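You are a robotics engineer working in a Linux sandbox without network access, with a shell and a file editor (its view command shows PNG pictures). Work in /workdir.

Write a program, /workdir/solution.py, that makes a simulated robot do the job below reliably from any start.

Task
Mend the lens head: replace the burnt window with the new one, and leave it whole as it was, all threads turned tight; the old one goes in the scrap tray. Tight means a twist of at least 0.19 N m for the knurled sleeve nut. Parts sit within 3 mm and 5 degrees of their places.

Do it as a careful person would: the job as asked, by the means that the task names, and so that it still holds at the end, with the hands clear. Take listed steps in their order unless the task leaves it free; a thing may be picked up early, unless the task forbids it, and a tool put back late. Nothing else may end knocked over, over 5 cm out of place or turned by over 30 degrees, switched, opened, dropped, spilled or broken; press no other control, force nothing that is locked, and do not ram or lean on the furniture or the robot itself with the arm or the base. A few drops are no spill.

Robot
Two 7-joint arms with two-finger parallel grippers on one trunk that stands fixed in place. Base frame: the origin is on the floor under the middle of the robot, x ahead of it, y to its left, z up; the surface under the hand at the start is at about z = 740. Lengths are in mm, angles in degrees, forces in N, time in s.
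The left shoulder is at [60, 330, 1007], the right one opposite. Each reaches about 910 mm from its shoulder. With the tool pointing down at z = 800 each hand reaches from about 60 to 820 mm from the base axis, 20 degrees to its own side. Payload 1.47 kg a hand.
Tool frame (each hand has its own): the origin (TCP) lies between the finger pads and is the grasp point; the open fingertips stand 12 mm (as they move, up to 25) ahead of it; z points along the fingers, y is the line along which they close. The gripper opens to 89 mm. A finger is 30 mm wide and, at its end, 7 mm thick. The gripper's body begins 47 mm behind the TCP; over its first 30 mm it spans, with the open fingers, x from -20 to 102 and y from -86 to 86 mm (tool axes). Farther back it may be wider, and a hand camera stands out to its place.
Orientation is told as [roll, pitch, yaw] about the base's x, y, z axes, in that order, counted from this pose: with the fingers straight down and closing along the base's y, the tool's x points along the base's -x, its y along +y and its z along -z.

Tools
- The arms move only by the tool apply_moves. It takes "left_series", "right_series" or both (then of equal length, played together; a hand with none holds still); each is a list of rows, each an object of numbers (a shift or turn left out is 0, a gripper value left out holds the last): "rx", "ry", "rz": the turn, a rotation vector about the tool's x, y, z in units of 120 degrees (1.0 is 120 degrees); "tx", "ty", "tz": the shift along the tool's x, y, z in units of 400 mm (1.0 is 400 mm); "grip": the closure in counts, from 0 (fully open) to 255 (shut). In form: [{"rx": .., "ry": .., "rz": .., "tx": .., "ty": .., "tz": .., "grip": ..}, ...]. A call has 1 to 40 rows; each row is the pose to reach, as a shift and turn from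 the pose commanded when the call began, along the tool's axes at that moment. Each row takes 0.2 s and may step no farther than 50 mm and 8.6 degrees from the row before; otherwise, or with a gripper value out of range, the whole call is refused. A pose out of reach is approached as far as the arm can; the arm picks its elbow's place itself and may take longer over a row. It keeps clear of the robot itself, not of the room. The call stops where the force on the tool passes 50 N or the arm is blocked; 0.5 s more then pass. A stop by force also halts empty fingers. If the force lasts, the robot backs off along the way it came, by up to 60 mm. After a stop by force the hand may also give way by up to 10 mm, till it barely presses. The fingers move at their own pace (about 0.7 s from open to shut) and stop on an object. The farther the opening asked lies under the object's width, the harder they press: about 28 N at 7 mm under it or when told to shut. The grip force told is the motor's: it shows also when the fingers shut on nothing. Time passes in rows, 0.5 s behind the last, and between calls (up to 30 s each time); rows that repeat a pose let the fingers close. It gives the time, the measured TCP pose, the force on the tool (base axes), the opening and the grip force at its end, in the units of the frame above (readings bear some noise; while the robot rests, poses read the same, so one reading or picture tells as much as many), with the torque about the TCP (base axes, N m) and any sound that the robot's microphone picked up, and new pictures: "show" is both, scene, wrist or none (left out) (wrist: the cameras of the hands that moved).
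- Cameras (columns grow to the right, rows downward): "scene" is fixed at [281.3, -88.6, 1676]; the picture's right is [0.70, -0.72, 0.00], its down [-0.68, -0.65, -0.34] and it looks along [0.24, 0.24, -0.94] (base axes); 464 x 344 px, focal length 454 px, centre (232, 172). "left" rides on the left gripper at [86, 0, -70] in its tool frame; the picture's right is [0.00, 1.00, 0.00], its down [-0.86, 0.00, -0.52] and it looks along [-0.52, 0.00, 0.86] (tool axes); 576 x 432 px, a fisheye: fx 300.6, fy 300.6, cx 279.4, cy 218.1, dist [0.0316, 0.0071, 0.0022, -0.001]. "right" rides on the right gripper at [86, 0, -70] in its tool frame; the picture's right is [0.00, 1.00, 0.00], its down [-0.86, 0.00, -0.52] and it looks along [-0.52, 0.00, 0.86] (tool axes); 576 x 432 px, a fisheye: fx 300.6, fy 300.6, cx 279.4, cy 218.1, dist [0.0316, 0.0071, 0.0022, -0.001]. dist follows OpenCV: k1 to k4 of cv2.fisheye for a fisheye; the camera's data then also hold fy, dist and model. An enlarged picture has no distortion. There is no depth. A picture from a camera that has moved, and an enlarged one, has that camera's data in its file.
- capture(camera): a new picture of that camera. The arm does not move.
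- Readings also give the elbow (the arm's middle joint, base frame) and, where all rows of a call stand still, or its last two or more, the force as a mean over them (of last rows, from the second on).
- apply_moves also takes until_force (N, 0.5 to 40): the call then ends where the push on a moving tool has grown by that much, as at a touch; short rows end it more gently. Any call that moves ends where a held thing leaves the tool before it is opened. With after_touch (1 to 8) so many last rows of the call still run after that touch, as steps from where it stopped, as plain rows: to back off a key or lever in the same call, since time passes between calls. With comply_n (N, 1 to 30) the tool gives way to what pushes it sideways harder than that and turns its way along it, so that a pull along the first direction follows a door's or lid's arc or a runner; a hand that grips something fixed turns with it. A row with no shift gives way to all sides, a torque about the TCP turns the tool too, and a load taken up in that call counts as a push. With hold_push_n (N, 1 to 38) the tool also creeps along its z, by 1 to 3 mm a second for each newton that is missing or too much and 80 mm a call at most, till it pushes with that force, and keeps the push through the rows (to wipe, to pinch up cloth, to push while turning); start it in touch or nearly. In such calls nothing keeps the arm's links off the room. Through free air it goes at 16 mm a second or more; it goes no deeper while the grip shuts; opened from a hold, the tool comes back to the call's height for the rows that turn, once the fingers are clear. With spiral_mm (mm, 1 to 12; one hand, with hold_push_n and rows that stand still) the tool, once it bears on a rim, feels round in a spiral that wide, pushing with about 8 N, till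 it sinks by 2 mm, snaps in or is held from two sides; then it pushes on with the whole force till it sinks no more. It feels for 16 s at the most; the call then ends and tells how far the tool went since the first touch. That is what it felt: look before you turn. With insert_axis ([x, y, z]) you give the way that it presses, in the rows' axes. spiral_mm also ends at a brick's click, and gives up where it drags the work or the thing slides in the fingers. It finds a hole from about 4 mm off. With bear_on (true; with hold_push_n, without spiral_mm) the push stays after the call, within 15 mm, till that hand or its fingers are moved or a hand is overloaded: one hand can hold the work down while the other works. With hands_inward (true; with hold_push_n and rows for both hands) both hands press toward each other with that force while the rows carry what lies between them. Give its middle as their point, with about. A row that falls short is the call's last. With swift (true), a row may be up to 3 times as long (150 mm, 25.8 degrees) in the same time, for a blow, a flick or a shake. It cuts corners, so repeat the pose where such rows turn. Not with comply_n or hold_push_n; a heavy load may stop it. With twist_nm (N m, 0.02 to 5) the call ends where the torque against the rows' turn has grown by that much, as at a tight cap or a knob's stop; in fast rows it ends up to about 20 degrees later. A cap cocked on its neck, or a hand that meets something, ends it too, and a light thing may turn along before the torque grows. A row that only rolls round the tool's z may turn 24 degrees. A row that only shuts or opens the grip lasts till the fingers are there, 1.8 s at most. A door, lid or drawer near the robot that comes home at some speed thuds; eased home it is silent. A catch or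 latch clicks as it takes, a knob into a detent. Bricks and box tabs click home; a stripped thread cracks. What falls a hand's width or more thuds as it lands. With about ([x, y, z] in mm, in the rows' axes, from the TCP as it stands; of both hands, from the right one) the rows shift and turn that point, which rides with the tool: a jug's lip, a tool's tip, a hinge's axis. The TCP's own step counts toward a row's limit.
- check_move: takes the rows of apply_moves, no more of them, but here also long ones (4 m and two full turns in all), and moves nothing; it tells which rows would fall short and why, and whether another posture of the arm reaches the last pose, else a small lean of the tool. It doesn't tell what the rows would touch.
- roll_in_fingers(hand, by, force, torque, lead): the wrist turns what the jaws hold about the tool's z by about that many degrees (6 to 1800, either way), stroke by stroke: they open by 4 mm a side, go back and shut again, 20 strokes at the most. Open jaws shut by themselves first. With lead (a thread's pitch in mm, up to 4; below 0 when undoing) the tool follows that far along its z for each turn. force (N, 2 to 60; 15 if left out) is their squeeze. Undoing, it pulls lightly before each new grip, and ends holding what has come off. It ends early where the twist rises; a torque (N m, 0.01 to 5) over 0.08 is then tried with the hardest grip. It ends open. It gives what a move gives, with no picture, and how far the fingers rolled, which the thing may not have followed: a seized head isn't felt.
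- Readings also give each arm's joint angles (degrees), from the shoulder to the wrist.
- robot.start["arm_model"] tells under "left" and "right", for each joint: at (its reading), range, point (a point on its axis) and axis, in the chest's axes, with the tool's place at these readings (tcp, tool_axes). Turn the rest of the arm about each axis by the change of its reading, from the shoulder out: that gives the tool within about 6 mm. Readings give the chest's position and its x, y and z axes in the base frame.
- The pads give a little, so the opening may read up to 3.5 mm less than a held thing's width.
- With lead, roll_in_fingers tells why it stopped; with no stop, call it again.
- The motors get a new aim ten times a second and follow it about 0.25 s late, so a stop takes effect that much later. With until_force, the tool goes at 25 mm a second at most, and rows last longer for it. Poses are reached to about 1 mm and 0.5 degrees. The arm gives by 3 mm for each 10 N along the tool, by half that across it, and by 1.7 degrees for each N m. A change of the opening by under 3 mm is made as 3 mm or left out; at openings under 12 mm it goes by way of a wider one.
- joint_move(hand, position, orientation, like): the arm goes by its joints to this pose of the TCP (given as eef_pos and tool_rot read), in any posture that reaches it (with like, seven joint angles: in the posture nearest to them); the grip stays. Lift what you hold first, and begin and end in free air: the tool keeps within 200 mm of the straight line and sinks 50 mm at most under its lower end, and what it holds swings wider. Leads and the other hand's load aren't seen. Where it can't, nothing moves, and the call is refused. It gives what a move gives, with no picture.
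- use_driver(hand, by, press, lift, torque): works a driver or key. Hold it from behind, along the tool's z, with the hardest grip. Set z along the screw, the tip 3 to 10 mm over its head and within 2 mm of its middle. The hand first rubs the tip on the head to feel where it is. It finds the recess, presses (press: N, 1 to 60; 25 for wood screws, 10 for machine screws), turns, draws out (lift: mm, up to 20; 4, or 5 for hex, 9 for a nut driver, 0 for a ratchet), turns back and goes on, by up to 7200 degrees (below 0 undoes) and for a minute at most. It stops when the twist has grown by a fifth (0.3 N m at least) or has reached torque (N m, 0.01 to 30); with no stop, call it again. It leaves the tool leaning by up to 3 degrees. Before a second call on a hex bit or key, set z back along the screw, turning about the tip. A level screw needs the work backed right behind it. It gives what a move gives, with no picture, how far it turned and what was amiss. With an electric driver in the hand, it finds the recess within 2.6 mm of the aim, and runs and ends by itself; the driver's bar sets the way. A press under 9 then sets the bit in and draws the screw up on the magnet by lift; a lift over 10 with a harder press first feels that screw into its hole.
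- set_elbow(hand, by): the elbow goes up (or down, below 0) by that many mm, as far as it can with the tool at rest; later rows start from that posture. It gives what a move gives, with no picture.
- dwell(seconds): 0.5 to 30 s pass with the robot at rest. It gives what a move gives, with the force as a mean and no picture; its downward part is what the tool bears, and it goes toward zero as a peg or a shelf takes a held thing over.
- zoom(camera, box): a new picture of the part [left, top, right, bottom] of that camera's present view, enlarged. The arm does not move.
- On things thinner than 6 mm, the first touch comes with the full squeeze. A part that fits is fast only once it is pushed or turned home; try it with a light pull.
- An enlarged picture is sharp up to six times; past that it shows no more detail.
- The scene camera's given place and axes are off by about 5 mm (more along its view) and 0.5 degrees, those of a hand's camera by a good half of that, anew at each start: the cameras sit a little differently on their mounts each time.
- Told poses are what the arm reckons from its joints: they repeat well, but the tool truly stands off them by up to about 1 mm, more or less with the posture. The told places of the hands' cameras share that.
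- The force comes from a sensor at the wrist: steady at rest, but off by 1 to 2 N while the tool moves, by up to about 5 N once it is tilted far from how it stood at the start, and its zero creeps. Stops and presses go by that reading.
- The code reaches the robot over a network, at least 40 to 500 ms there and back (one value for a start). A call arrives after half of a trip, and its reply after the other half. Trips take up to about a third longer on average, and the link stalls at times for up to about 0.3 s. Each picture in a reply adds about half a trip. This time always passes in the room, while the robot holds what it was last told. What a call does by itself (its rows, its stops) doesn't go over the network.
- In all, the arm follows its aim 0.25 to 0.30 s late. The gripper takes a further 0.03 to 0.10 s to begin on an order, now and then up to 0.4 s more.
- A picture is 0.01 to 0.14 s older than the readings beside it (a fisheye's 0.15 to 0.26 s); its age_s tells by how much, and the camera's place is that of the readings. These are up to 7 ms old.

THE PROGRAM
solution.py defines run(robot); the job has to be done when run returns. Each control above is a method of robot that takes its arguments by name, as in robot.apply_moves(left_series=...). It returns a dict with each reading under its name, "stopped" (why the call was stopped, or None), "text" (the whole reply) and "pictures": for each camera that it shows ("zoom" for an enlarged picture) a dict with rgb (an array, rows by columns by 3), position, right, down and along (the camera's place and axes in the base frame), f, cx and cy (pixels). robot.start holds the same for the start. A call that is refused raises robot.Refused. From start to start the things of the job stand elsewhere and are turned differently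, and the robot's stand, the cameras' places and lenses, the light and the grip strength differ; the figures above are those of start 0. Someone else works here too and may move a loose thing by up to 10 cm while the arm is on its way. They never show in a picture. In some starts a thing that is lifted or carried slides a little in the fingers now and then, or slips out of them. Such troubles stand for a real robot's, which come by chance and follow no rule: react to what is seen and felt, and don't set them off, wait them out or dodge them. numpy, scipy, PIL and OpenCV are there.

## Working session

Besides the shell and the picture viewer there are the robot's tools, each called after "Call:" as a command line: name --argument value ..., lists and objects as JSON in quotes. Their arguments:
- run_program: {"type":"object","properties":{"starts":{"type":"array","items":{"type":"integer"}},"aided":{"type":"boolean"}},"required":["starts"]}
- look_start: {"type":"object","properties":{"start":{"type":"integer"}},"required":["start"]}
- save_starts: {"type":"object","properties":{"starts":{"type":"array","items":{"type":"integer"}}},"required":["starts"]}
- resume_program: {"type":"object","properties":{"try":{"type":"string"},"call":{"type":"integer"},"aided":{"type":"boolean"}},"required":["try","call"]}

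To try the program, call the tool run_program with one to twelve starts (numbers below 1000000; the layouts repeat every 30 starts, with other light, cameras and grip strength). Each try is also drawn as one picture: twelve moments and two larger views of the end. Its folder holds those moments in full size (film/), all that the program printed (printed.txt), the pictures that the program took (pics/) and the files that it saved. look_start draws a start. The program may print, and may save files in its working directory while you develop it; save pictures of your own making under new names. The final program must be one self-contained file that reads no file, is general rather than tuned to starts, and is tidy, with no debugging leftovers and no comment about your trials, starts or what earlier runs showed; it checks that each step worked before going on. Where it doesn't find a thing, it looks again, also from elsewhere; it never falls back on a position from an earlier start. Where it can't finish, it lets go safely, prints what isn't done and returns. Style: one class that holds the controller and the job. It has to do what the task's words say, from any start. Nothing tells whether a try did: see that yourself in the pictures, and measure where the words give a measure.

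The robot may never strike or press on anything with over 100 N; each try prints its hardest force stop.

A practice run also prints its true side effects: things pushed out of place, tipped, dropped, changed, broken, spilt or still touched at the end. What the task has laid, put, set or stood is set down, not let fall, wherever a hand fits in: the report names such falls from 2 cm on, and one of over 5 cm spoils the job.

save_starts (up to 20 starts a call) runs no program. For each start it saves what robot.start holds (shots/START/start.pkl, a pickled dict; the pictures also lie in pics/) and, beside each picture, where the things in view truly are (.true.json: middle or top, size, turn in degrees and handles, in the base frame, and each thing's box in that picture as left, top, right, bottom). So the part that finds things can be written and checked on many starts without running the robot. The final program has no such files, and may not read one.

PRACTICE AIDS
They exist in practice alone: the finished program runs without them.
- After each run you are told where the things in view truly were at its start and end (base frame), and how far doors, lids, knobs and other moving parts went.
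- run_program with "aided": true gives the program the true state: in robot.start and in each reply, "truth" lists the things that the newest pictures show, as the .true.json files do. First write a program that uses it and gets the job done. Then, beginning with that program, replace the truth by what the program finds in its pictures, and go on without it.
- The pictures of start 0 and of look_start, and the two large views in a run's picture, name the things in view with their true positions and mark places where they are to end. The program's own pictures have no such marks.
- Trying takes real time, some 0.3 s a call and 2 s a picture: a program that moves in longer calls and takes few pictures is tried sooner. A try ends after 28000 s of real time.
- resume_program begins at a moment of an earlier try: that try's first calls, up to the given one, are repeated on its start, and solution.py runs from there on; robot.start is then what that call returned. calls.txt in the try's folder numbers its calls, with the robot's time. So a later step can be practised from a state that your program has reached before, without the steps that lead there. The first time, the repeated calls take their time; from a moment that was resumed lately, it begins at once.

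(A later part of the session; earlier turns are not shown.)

Call:
run_program --starts '[182,183,184,185,186,187,188,189,191,192,218,439]'

```text
start 182: the program ran to its end; ended at 411 s after 257 calls; force stops 0; side effects: none; picture: runs/037_start182/film.png
truly, at the start (base frame, mm): new window middle [523.0, -318.0, 761.0], turned 60.0 degrees; copper nozzle middle [467.0, -70.0, 868.0], turned -90.0 degrees; knurled sleeve nut middle [467.0, -70.0, 840.0], turned -90.0 degrees; scrap tray top [477.0, 175.0, 756.0], turned -90.0 degrees; scrap tray middle [477.0, 175.0, 766.0], turned -90.0 degrees; lens head middle [467.0, -70.0, 791.0], turned -90.0 degrees; blue t-shirt middle [644.0, -571.0, 786.0], its own corners (two of the hem, then the upper outer ends) [[686.0, -473.0, 742.0], [668.0, -505.0, 741.0], [604.0, -474.0, 771.0], [618.0, -475.0, 744.0]], the middle of its top edge [622.0, -629.0, 819.0], 12% lying open; lens head leaflet middle [715.0, -119.0, 873.0], turned -80.0 degrees; teal kit board middle [432.0, -70.0, 746.0], turned -90.0 degrees
truly, at the end (base frame, mm): copper nozzle middle [466.0, -71.0, 868.0], turned -88.0 degrees; knurled sleeve nut middle [467.0, -70.0, 840.0], turned -69.0 degrees; burnt window middle [477.0, 174.0, 765.0], turned -90.0 degrees; scrap tray top [477.0, 175.0, 756.0], turned -90.0 degrees; scrap tray middle [477.0, 175.0, 766.0], turned -90.0 degrees; lens head middle [467.0, -70.0, 791.0], turned -90.0 degrees
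Taking stock again: the right hand was stopped: stopped in row 2 (right hand): the held thing left the tool; the commanded pose is now the measured one
The lens head is mended.

start 183: the program ran to its end; ended at 356 s after 237 calls; force stops 0; side effects: none; picture: runs/037_start183/film.png
truly, at the start (base frame, mm): new window middle [382.0, -245.0, 761.0], turned 125.0 degrees; copper nozzle middle [417.0, 30.0, 868.0], turned -90.0 degrees; knurled sleeve nut middle [417.0, 30.0, 840.0], turned -90.0 degrees; scrap tray top [427.0, 275.0, 756.0], turned -90.0 degrees; scrap tray middle [427.0, 275.0, 766.0], turned -90.0 degrees; lens head middle [417.0, 30.0, 791.0], turned -90.0 degrees; teal kit board middle [382.0, 30.0, 746.0], turned -90.0 degrees; lens head leaflet middle [713.0, 37.0, 873.0], turned -73.0 degrees
truly, at the end (base frame, mm): copper nozzle middle [416.0, 30.0, 868.0], turned -90.0 degrees; knurled sleeve nut middle [416.0, 30.0, 840.0], turned -69.0 degrees; burnt window middle [427.0, 273.0, 765.0], turned -98.0 degrees; scrap tray top [427.0, 275.0, 756.0], turned -90.0 degrees; scrap tray middle [427.0, 275.0, 766.0], turned -90.0 degrees; blue t-shirt middle [593.0, -471.0, 786.0], its own corners (two of the hem, then the upper outer ends) [[636.0, -373.0, 742.0], [618.0, -405.0, 741.0], [554.0, -374.0, 771.0], [568.0, -375.0, 744.0]], the middle of its top edge [572.0, -529.0, 819.0], 12% lying open
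The lens head is mended.

start 184: the program ran to its end; ended at 371 s after 228 calls; force stops 0; side effects: none; picture: runs/037_start184/film.png
truly, at the start (base frame, mm): new window middle [412.0, -224.0, 761.0], turned 103.0 degrees; copper nozzle middle [467.0, 30.0, 868.0], turned -90.0 degrees; knurled sleeve nut middle [467.0, 30.0, 840.0], turned -90.0 degrees; scrap tray top [477.0, 275.0, 756.0], turned -90.0 degrees; scrap tray middle [477.0, 275.0, 766.0], turned -90.0 degrees; lens head middle [467.0, 30.0, 791.0], turned -90.0 degrees; teal kit board middle [432.0, 30.0, 746.0], turned -90.0 degrees
truly, at the end (base frame, mm): copper nozzle middle [467.0, 29.0, 868.0], turned -90.0 degrees; knurled sleeve nut middle [467.0, 30.0, 840.0], turned -63.0 degrees; burnt window middle [477.0, 275.0, 765.0], turned -90.0 degrees; scrap tray top [477.0, 275.0, 756.0], turned -90.0 degrees; scrap tray middle [477.0, 275.0, 766.0], turned -90.0 degrees; blue t-shirt middle [643.0, -471.0, 786.0], its own corners (two of the hem, then the upper outer ends) [[686.0, -373.0, 742.0], [667.0, -405.0, 741.0], [603.0, -374.0, 771.0], [617.0, -375.0, 744.0]], the middle of its top edge [622.0, -530.0, 819.0], 12% lying open
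The lens head is mended.

start 185: the program ran to its end; ended at 418 s after 232 calls; force stops 0; side effects: none; picture: runs/037_start185/film.png
truly, at the start (base frame, mm): new window middle [373.0, -126.0, 761.0], turned -142.0 degrees; copper nozzle middle [417.0, 30.0, 868.0], turned -90.0 degrees; knurled sleeve nut middle [417.0, 30.0, 840.0], turned -90.0 degrees; scrap tray top [427.0, 275.0, 756.0], turned -90.0 degrees; scrap tray middle [427.0, 275.0, 766.0], turned -90.0 degrees; lens head middle [417.0, 30.0, 791.0], turned -90.0 degrees; teal kit board middle [382.0, 30.0, 746.0], turned -90.0 degrees; lens head leaflet middle [654.0, 32.0, 873.0], turned -100.0 degrees; blue t-shirt middle [593.0, -471.0, 786.0], its own corners (two of the hem, then the upper outer ends) [[636.0, -373.0, 742.0], [618.0, -405.0, 741.0], [554.0, -374.0, 771.0], [568.0, -375.0, 744.0]], the middle of its top edge [572.0, -529.0, 819.0], 12% lying open
truly, at the end (base frame, mm): copper nozzle middle [417.0, 30.0, 868.0], turned -89.0 degrees; knurled sleeve nut middle [418.0, 30.0, 840.0], turned -77.0 degrees; burnt window middle [427.0, 275.0, 765.0], turned -90.0 degrees; scrap tray top [427.0, 275.0, 756.0], turned -90.0 degrees; scrap tray middle [427.0, 275.0, 766.0], turned -90.0 degrees; blue t-shirt middle [593.0, -471.0, 786.0], its own corners (two of the hem, then the upper outer ends) [[636.0, -373.0, 742.0], [618.0, -405.0, 741.0], [554.0, -374.0, 771.0], [568.0, -375.0, 744.0]], the middle of its top edge [572.0, -529.0, 819.0], 12% lying open
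Taking stock again: the right hand was stopped: stopped in row 7 (right hand): the held thing left the tool; the commanded pose is now the measured one
The lens head is mended.

start 186: the program ran to its end; ended at 361 s after 235 calls; force stops 0; side effects: none; picture: runs/037_start186/film.png
truly, at the start (base frame, mm): new window middle [641.0, -246.0, 761.0], turned 45.0 degrees; copper nozzle middle [567.0, -20.0, 868.0], turned -90.0 degrees; knurled sleeve nut middle [567.0, -20.0, 840.0], turned -90.0 degrees; scrap tray top [577.0, 225.0, 756.0], turned -90.0 degrees; scrap tray middle [577.0, 225.0, 766.0], turned -90.0 degrees; lens head middle [567.0, -20.0, 791.0], turned -90.0 degrees; teal kit board middle [532.0, -20.0, 746.0], turned -90.0 degrees
truly, at the end (base frame, mm): copper nozzle middle [568.0, -20.0, 868.0], turned -90.0 degrees; knurled sleeve nut middle [567.0, -20.0, 840.0], turned -39.0 degrees; burnt window middle [577.0, 223.0, 765.0], turned -90.0 degrees; scrap tray top [577.0, 225.0, 756.0], turned -90.0 degrees; scrap tray middle [577.0, 225.0, 766.0], turned -90.0 degrees
The lens head is mended.

start 187: the program ran to its end; ended at 368 s after 226 calls; force stops 0; side effects: none; picture: runs/037_start187/film.png
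truly, at the start (base frame, mm): new window middle [530.0, -222.0, 761.0], turned -99.0 degrees; copper nozzle middle [517.0, -120.0, 868.0], turned -90.0 degrees; knurled sleeve nut middle [517.0, -120.0, 840.0], turned -90.0 degrees; scrap tray top [527.0, 125.0, 756.0], turned -90.0 degrees; scrap tray middle [527.0, 125.0, 766.0], turned -90.0 degrees; lens head middle [517.0, -120.0, 791.0], turned -90.0 degrees; teal kit board middle [482.0, -120.0, 746.0], turned -90.0 degrees; lens head leaflet middle [794.0, -64.0, 873.0], turned -105.0 degrees
truly, at the end (base frame, mm): air ring middle [518.0, -120.0, 847.0], turned -89.0 degrees; copper nozzle middle [518.0, -120.0, 868.0], turned -89.0 degrees; knurled sleeve nut middle [517.0, -120.0, 840.0], turned -37.0 degrees; burnt window middle [527.0, 124.0, 765.0], turned -85.0 degrees; scrap tray top [527.0, 125.0, 756.0], turned -90.0 degrees; lens head middle [517.0, -120.0, 791.0], turned -90.0 degrees; teal kit board middle [482.0, -120.0, 746.0], turned -90.0 degrees; scrap tray middle [527.0, 125.0, 766.0], turned -90.0 degrees
The lens head is mended.

start 188: the program ran to its end; ended at 355 s after 236 calls; force stops 0; side effects: none; picture: runs/037_start188/film.png
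truly, at the start (base frame, mm): new window middle [468.0, -295.0, 761.0], turned 48.0 degrees; copper nozzle middle [517.0, -70.0, 868.0], turned -90.0 degrees; knurled sleeve nut middle [517.0, -70.0, 840.0], turned -90.0 degrees; scrap tray top [527.0, 175.0, 756.0], turned -90.0 degrees; lens head middle [517.0, -70.0, 791.0], turned -90.0 degrees; teal kit board middle [482.0, -70.0, 746.0], turned -90.0 degrees; scrap tray middle [527.0, 175.0, 766.0], turned -90.0 degrees; lens head leaflet middle [781.0, -126.0, 873.0], turned -104.0 degrees
truly, at the end (base frame, mm): copper nozzle middle [517.0, -71.0, 868.0], turned -109.0 degrees; knurled sleeve nut middle [517.0, -70.0, 840.0], turned -40.0 degrees; burnt window middle [528.0, 174.0, 765.0], turned -90.0 degrees; scrap tray top [527.0, 175.0, 756.0], turned -90.0 degrees; scrap tray middle [527.0, 175.0, 766.0], turned -90.0 degrees
The lens head is mended.

start 189: the program ran to its end; ended at 410 s after 233 calls; force stops 0; side effects: none; picture: runs/037_start189/film.png
truly, at the start (base frame, mm): new window middle [508.0, -240.0, 761.0], turned -125.0 degrees; copper nozzle middle [567.0, -20.0, 868.0], turned -90.0 degrees; knurled sleeve nut middle [567.0, -20.0, 840.0], turned -90.0 degrees; scrap tray top [577.0, 225.0, 756.0], turned -90.0 degrees; scrap tray middle [577.0, 225.0, 766.0], turned -90.0 degrees; lens head middle [567.0, -20.0, 791.0], turned -90.0 degrees; teal kit board middle [532.0, -20.0, 746.0], turned -90.0 degrees
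truly, at the end (base frame, mm): copper nozzle middle [568.0, -20.0, 868.0], turned -89.0 degrees; knurled sleeve nut middle [568.0, -19.0, 840.0], turned -37.0 degrees; burnt window middle [578.0, 224.0, 765.0], turned -90.0 degrees; scrap tray top [577.0, 225.0, 756.0], turned -90.0 degrees; scrap tray middle [577.0, 225.0, 766.0], turned -90.0 degrees
The lens head is mended.

start 191: the program ran to its end; ended at 377 s after 240 calls; force stops 0; side effects: none; picture: runs/037_start191/film.png
truly, at the start (base frame, mm): new window middle [487.0, -205.0, 761.0], turned 18.0 degrees; copper nozzle middle [517.0, -70.0, 868.0], turned -90.0 degrees; knurled sleeve nut middle [517.0, -70.0, 840.0], turned -90.0 degrees; scrap tray top [527.0, 175.0, 756.0], turned -90.0 degrees; lens head middle [517.0, -70.0, 791.0], turned -90.0 degrees; teal kit board middle [482.0, -70.0, 746.0], turned -90.0 degrees; scrap tray middle [527.0, 175.0, 766.0], turned -90.0 degrees; lens head leaflet middle [754.0, -50.0, 873.0], turned -80.0 degrees
truly, at the end (base frame, mm): copper nozzle middle [517.0, -71.0, 868.0], turned -108.0 degrees; knurled sleeve nut middle [516.0, -70.0, 840.0], turned -37.0 degrees; burnt window middle [527.0, 174.0, 765.0], turned -88.0 degrees; scrap tray top [527.0, 175.0, 756.0], turned -90.0 degrees; scrap tray middle [527.0, 175.0, 766.0], turned -90.0 degrees
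The lens head is mended.

start 192: the program ran to its end; ended at 350 s after 247 calls; force stops 0; side effects: none; picture: runs/037_start192/film.png
truly, at the start (base frame, mm): new window middle [506.0, -263.0, 761.0], turned -161.0 degrees; copper nozzle middle [567.0, -20.0, 868.0], turned -90.0 degrees; knurled sleeve nut middle [567.0, -20.0, 840.0], turned -90.0 degrees; scrap tray top [577.0, 225.0, 756.0], turned -90.0 degrees; scrap tray middle [577.0, 225.0, 766.0], turned -90.0 degrees; lens head middle [567.0, -20.0, 791.0], turned -90.0 degrees; teal kit board middle [532.0, -20.0, 746.0], turned -90.0 degrees
truly, at the end (base frame, mm): copper nozzle middle [567.0, -20.0, 868.0], turned -90.0 degrees; knurled sleeve nut middle [567.0, -20.0, 840.0], turned -45.0 degrees; burnt window middle [578.0, 224.0, 765.0], turned -88.0 degrees; scrap tray top [577.0, 225.0, 756.0], turned -90.0 degrees; scrap tray middle [577.0, 225.0, 766.0], turned -90.0 degrees
The lens head is mended.

start 218: the program ran to its end; ended at 334 s after 230 calls; force stops 0; side effects: none; picture: runs/037_start218/film.png
truly, at the start (base frame, mm): new window middle [468.0, -295.0, 761.0], turned 48.0 degrees; copper nozzle middle [517.0, -70.0, 868.0], turned -90.0 degrees; knurled sleeve nut middle [517.0, -70.0, 840.0], turned -90.0 degrees; scrap tray top [527.0, 175.0, 756.0], turned -90.0 degrees; scrap tray middle [527.0, 175.0, 766.0], turned -90.0 degrees; lens head middle [517.0, -70.0, 791.0], turned -90.0 degrees; teal kit board middle [482.0, -70.0, 746.0], turned -90.0 degrees; lens head leaflet middle [781.0, -126.0, 873.0], turned -104.0 degrees
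truly, at the end (base frame, mm): copper nozzle middle [517.0, -70.0, 868.0], turned -91.0 degrees; knurled sleeve nut middle [517.0, -70.0, 840.0], turned -37.0 degrees; burnt window middle [528.0, 173.0, 765.0], turned -90.0 degrees; scrap tray top [527.0, 175.0, 756.0], turned -90.0 degrees; scrap tray middle [527.0, 175.0, 766.0], turned -90.0 degrees
The lens head is mended.

start 439: the program ran to its end; ended at 503 s after 279 calls; force stops 0; side effects: none; picture: runs/037_start439/film.png
truly, at the start (base frame, mm): new window middle [418.0, -367.0, 761.0], turned 93.0 degrees; copper nozzle middle [417.0, -70.0, 868.0], turned -90.0 degrees; knurled sleeve nut middle [417.0, -70.0, 840.0], turned -90.0 degrees; scrap tray top [427.0, 175.0, 756.0], turned -90.0 degrees; scrap tray middle [427.0, 175.0, 766.0], turned -90.0 degrees; lens head middle [417.0, -70.0, 791.0], turned -90.0 degrees; teal kit board middle [382.0, -70.0, 746.0], turned -90.0 degrees; blue t-shirt middle [594.0, -571.0, 786.0], its own corners (two of the hem, then the upper outer ends) [[636.0, -473.0, 742.0], [618.0, -505.0, 741.0], [554.0, -474.0, 771.0], [568.0, -475.0, 744.0]], the middle of its top edge [572.0, -629.0, 819.0], 12% lying open; lens head leaflet middle [696.0, -98.0, 873.0], turned -98.0 degrees
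truly, at the end (base frame, mm): new window middle [417.0, -70.0, 834.0], turned 94.0 degrees; air ring middle [112.0, -168.0, 55.0], turned -123.0 degrees; copper nozzle middle [323.0, -78.0, 767.0], turned -93.0 degrees; knurled sleeve nut middle [309.0, -12.0, 777.0], turned -105.0 degrees; burnt window middle [427.0, 176.0, 765.0], turned -90.0 degrees; scrap tray top [427.0, 175.0, 756.0], turned -90.0 degrees; scrap tray middle [427.0, 175.0, 766.0], turned -90.0 degrees; blue t-shirt middle [594.0, -571.0, 786.0], its own corners (two of the hem, then the upper outer ends) [[636.0, -473.0, 742.0], [618.0, -505.0, 741.0], [554.0, -474.0, 771.0], [568.0, -475.0, 744.0]], the middle of its top edge [572.0, -629.0, 819.0], 12% lying open; lens head middle [417.0, -70.0, 791.0], turned -90.0 degrees; teal kit board middle [382.0, -70.0, 746.0], turned -90.0 degrees
Taking stock again: something is in the way where the part was to go
Taking stock again: the air ring is not to be found
Taking stock again: the air ring is not to be found
Taking stock again: the air ring is not to be found
Taking stock again: the air ring is not to be found
Not done: the head is not whole; the sleeve nut is not tightened on the new window
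```

```bash
cd /workdir; cmp solution.py dev/mender.py && echo same; ls runs/037_start439 runs/037_start439/film; ls runs/037_start439/pics | head -80 | tr '\n' ' '; echo; sed -n 40,130p runs/037_start439/calls.txt | tr '\n' ';'
```

```text
same
runs/037_start439:
calls.txt
film
film.png
pics
printed.txt
solution.py

runs/037_start439/film:
00_0s.png
01_25s.png
02_50s.png
03_77s.png
04_98s.png
05_128s.png
06_170s.png
07_214s.png
08_268s.png
09_337s.png
10_416s.png
11_503s.png
000_left.json 000_left.png 000_right.json 000_right.png 000_scene.json 000_scene.png 007_right.json 007_right.png 009_zoom.json 009_zoom.png 011_zoom.json 011_zoom.png 014_zoom.json 014_zoom.png 016_zoom.json 016_zoom.png 027_zoom.json 027_zoom.png 029_right.json 029_right.png 030_zoom.json 030_zoom.png 036_zoom.json 036_zoom.png 037_zoom.json 037_zoom.png 077_zoom.json 077_zoom.png 078_zoom.json 078_zoom.png 103_zoom.json 103_zoom.png 106_right.json 106_right.png 107_zoom.json 107_zoom.png 108_zoom.json 108_zoom.png 109_zoom.json 109_zoom.png 113_right.json 113_right.png 117_left.json 117_left.png 122_right.json 122_right.png 123_zoom.json 123_zoom.png 128_right.json 128_right.png 132_right.json 132_right.png 137_left.json 137_left.png 139_zoom.json 139_zoom.png 141_zoom.json 141_zoom.png 143_zoom.json 143_zoom.png 150_zoom.json 150_zoom.png 151_zoom.json 151_zoom.png 159_left.json 159_left.png 160_zoom.json 160_zoom.png 168_zoom.json 168_zoom.png 169_left.json 169_left.png 178_zoom.json 178_zoom.png 179_zoom.json 179_zoom.png 187_zoom.json 187_zoom.png 188_zoom.json 188_zoom.png 
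40 78.2 s apply_moves;41 82.0 s apply_moves;42 83.8 s apply_moves;43 87.5 s apply_moves;44 88.8 s apply_moves;45 92.5 s apply_moves;46 94.4 s apply_moves;47 98.2 s apply_moves;48 99.5 s apply_moves;49 103.3 s apply_moves;50 105.1 s apply_moves;51 108.9 s apply_moves;52 111.5 s apply_moves;53 116.6 s apply_moves;54 117.1 s check_move;55 118.5 s apply_moves;56 120.8 s apply_moves;57 123.2 s apply_moves;58 123.7 s zoom;59 124.4 s zoom;60 128.0 s apply_moves;61 129.8 s apply_moves;62 132.1 s apply_moves;63 134.2 s apply_moves;64 135.7 s apply_moves;65 137.6 s dwell;66 138.2 s check_move;67 140.2 s apply_moves;68 142.2 s apply_moves;69 144.3 s apply_moves;70 146.7 s apply_moves;71 149.4 s apply_moves;72 150.7 s apply_moves;73 152.8 s apply_moves;74 154.1 s apply_moves;75 155.7 s apply_moves;76 158.8 s apply_moves;77 161.0 s joint_move;78 163.9 s apply_moves;79 164.3 s zoom;80 170.3 s apply_moves;81 170.8 s capture;82 172.1 s zoom;83 173.2 s zoom;84 174.3 s zoom;85 179.7 s check_move;86 181.8 s apply_moves;87 182.2 s capture;88 185.1 s apply_moves;89 185.4 s check_move;90 188.3 s apply_moves;91 188.7 s capture;92 192.0 s apply_moves;93 192.4 s check_move;94 194.9 s apply_moves;95 195.3 s capture;96 196.4 s zoom;97 198.0 s check_move;98 200.7 s apply_moves;99 202.6 s apply_moves;100 202.9 s capture;101 203.9 s check_move;102 206.3 s apply_moves;103 209.1 s apply_moves;104 209.5 s capture;105 211.6 s apply_moves;106 211.9 s check_move;107 213.8 s apply_moves;108 214.3 s capture;109 217.5 s apply_moves;110 217.9 s zoom;111 220.4 s apply_moves;112 220.8 s zoom;113 223.3 s apply_moves;114 223.8 s zoom;115 224.8 s check_move;116 227.8 s apply_moves;117 229.3 s apply_moves;118 230.6 s apply_moves;119 232.1 s apply_moves;120 232.4 s zoom;121 233.1 s zoom;122 235.9 s apply_moves;123 237.5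 s apply_moves;124 239.2 s apply_moves;125 240.5 s apply_moves;126 244.0 s apply_moves;127 245.4 s apply_moves;128 245.8 s capture;129 246.5 s zoom;130 248.4 s apply_moves;
```

View /workdir/runs/037_start439/film.png

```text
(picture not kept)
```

```bash
cd /workdir; ls; cmp solution.py dev/mender.py && echo same; ls runs | tail -15; ls runs/037_start439 runs/037_start439/pics; cat runs/037_start439/printed.txt
```

```text
dev
pics
runs
shots
solution.py
start0
same
036_start229
036_start377
036_start404
037_start182
037_start183
037_start184
037_start185
037_start186
037_start187
037_start188
037_start189
037_start191
037_start192
037_start218
037_start439
runs/037_start439:
calls.txt
film
film.png
pics
printed.txt
solution.py

runs/037_start439/pics:
000_left.json
000_left.png
000_right.json
000_right.png
000_scene.json
000_scene.png
007_right.json
007_right.png
009_zoom.json
009_zoom.png
011_zoom.json
011_zoom.png
014_zoom.json
014_zoom.png
016_zoom.json
016_zoom.png
027_zoom.json
027_zoom.png
029_right.json
029_right.png
030_zoom.json
030_zoom.png
036_zoom.json
036_zoom.png
037_zoom.json
037_zoom.png
077_zoom.json
077_zoom.png
078_zoom.json
078_zoom.png
103_zoom.json
103_zoom.png
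106_right.json
106_right.png
107_zoom.json
107_zoom.png
108_zoom.json
108_zoom.png
109_zoom.json
109_zoom.png
113_right.json
113_right.png
117_left.json
117_left.png
122_right.json
122_right.png
123_zoom.json
123_zoom.png
128_right.json
128_right.png
132_right.json
132_right.png
137_left.json
137_left.png
139_zoom.json
139_zoom.png
141_zoom.json
141_zoom.png
143_zoom.json
143_zoom.png
150_zoom.json
150_zoom.png
151_zoom.json
151_zoom.png
159_left.json
159_left.png
160_zoom.json
160_zoom.png
168_zoom.json
168_zoom.png
169_left.json
169_left.png
178_zoom.json
178_zoom.png
179_zoom.json
179_zoom.png
187_zoom.json
187_zoom.png
188_zoom.json
188_zoom.png
190_zoom.json
190_zoom.png
191_zoom.json
191_zoom.png
192_zoom.json
192_zoom.png
199_zoom.json
199_zoom.png
206_zoom.json
206_zoom.png
209_right.json
209_right.png
210_zoom.json
210_zoom.png
211_zoom.json
211_zoom.png
214_right.json
214_right.png
215_zoom.json
215_zoom.png
220_left.json
220_left.png
224_right.json
224_right.png
225_zoom.json
225_zoom.png
229_right.json
229_right.png
234_right.json
234_right.png
239_left.json
239_left.png
248_zoom.json
248_zoom.png
251_right.json
251_right.png
252_zoom.json
252_zoom.png
253_zoom.json
253_zoom.png
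257_right.json
257_right.png
261_left.json
261_left.png
265_right.json
265_right.png
266_zoom.json
266_zoom.png
270_right.json
270_right.png
275_right.json
275_right.png
279_left.json
279_left.png
287_zoom.json
287_zoom.png
289_right.json
289_right.png
290_zoom.json
290_zoom.png
291_zoom.json
291_zoom.png
294_right.json
294_right.png
295_zoom.json
295_zoom.png
300_left.json
300_left.png
301_zoom.json
301_zoom.png
306_right.json
306_right.png
307_zoom.json
307_zoom.png
311_right.json
311_right.png
316_right.json
316_right.png
320_left.json
320_left.png
Taking stock again: something is in the way where the part was to go
Taking stock again: the air ring is not to be found
Taking stock again: the air ring is not to be found
Taking stock again: the air ring is not to be found
Taking stock again: the air ring is not to be found
Not done: the head is not whole; the sleeve nut is not tightened on the new window
```

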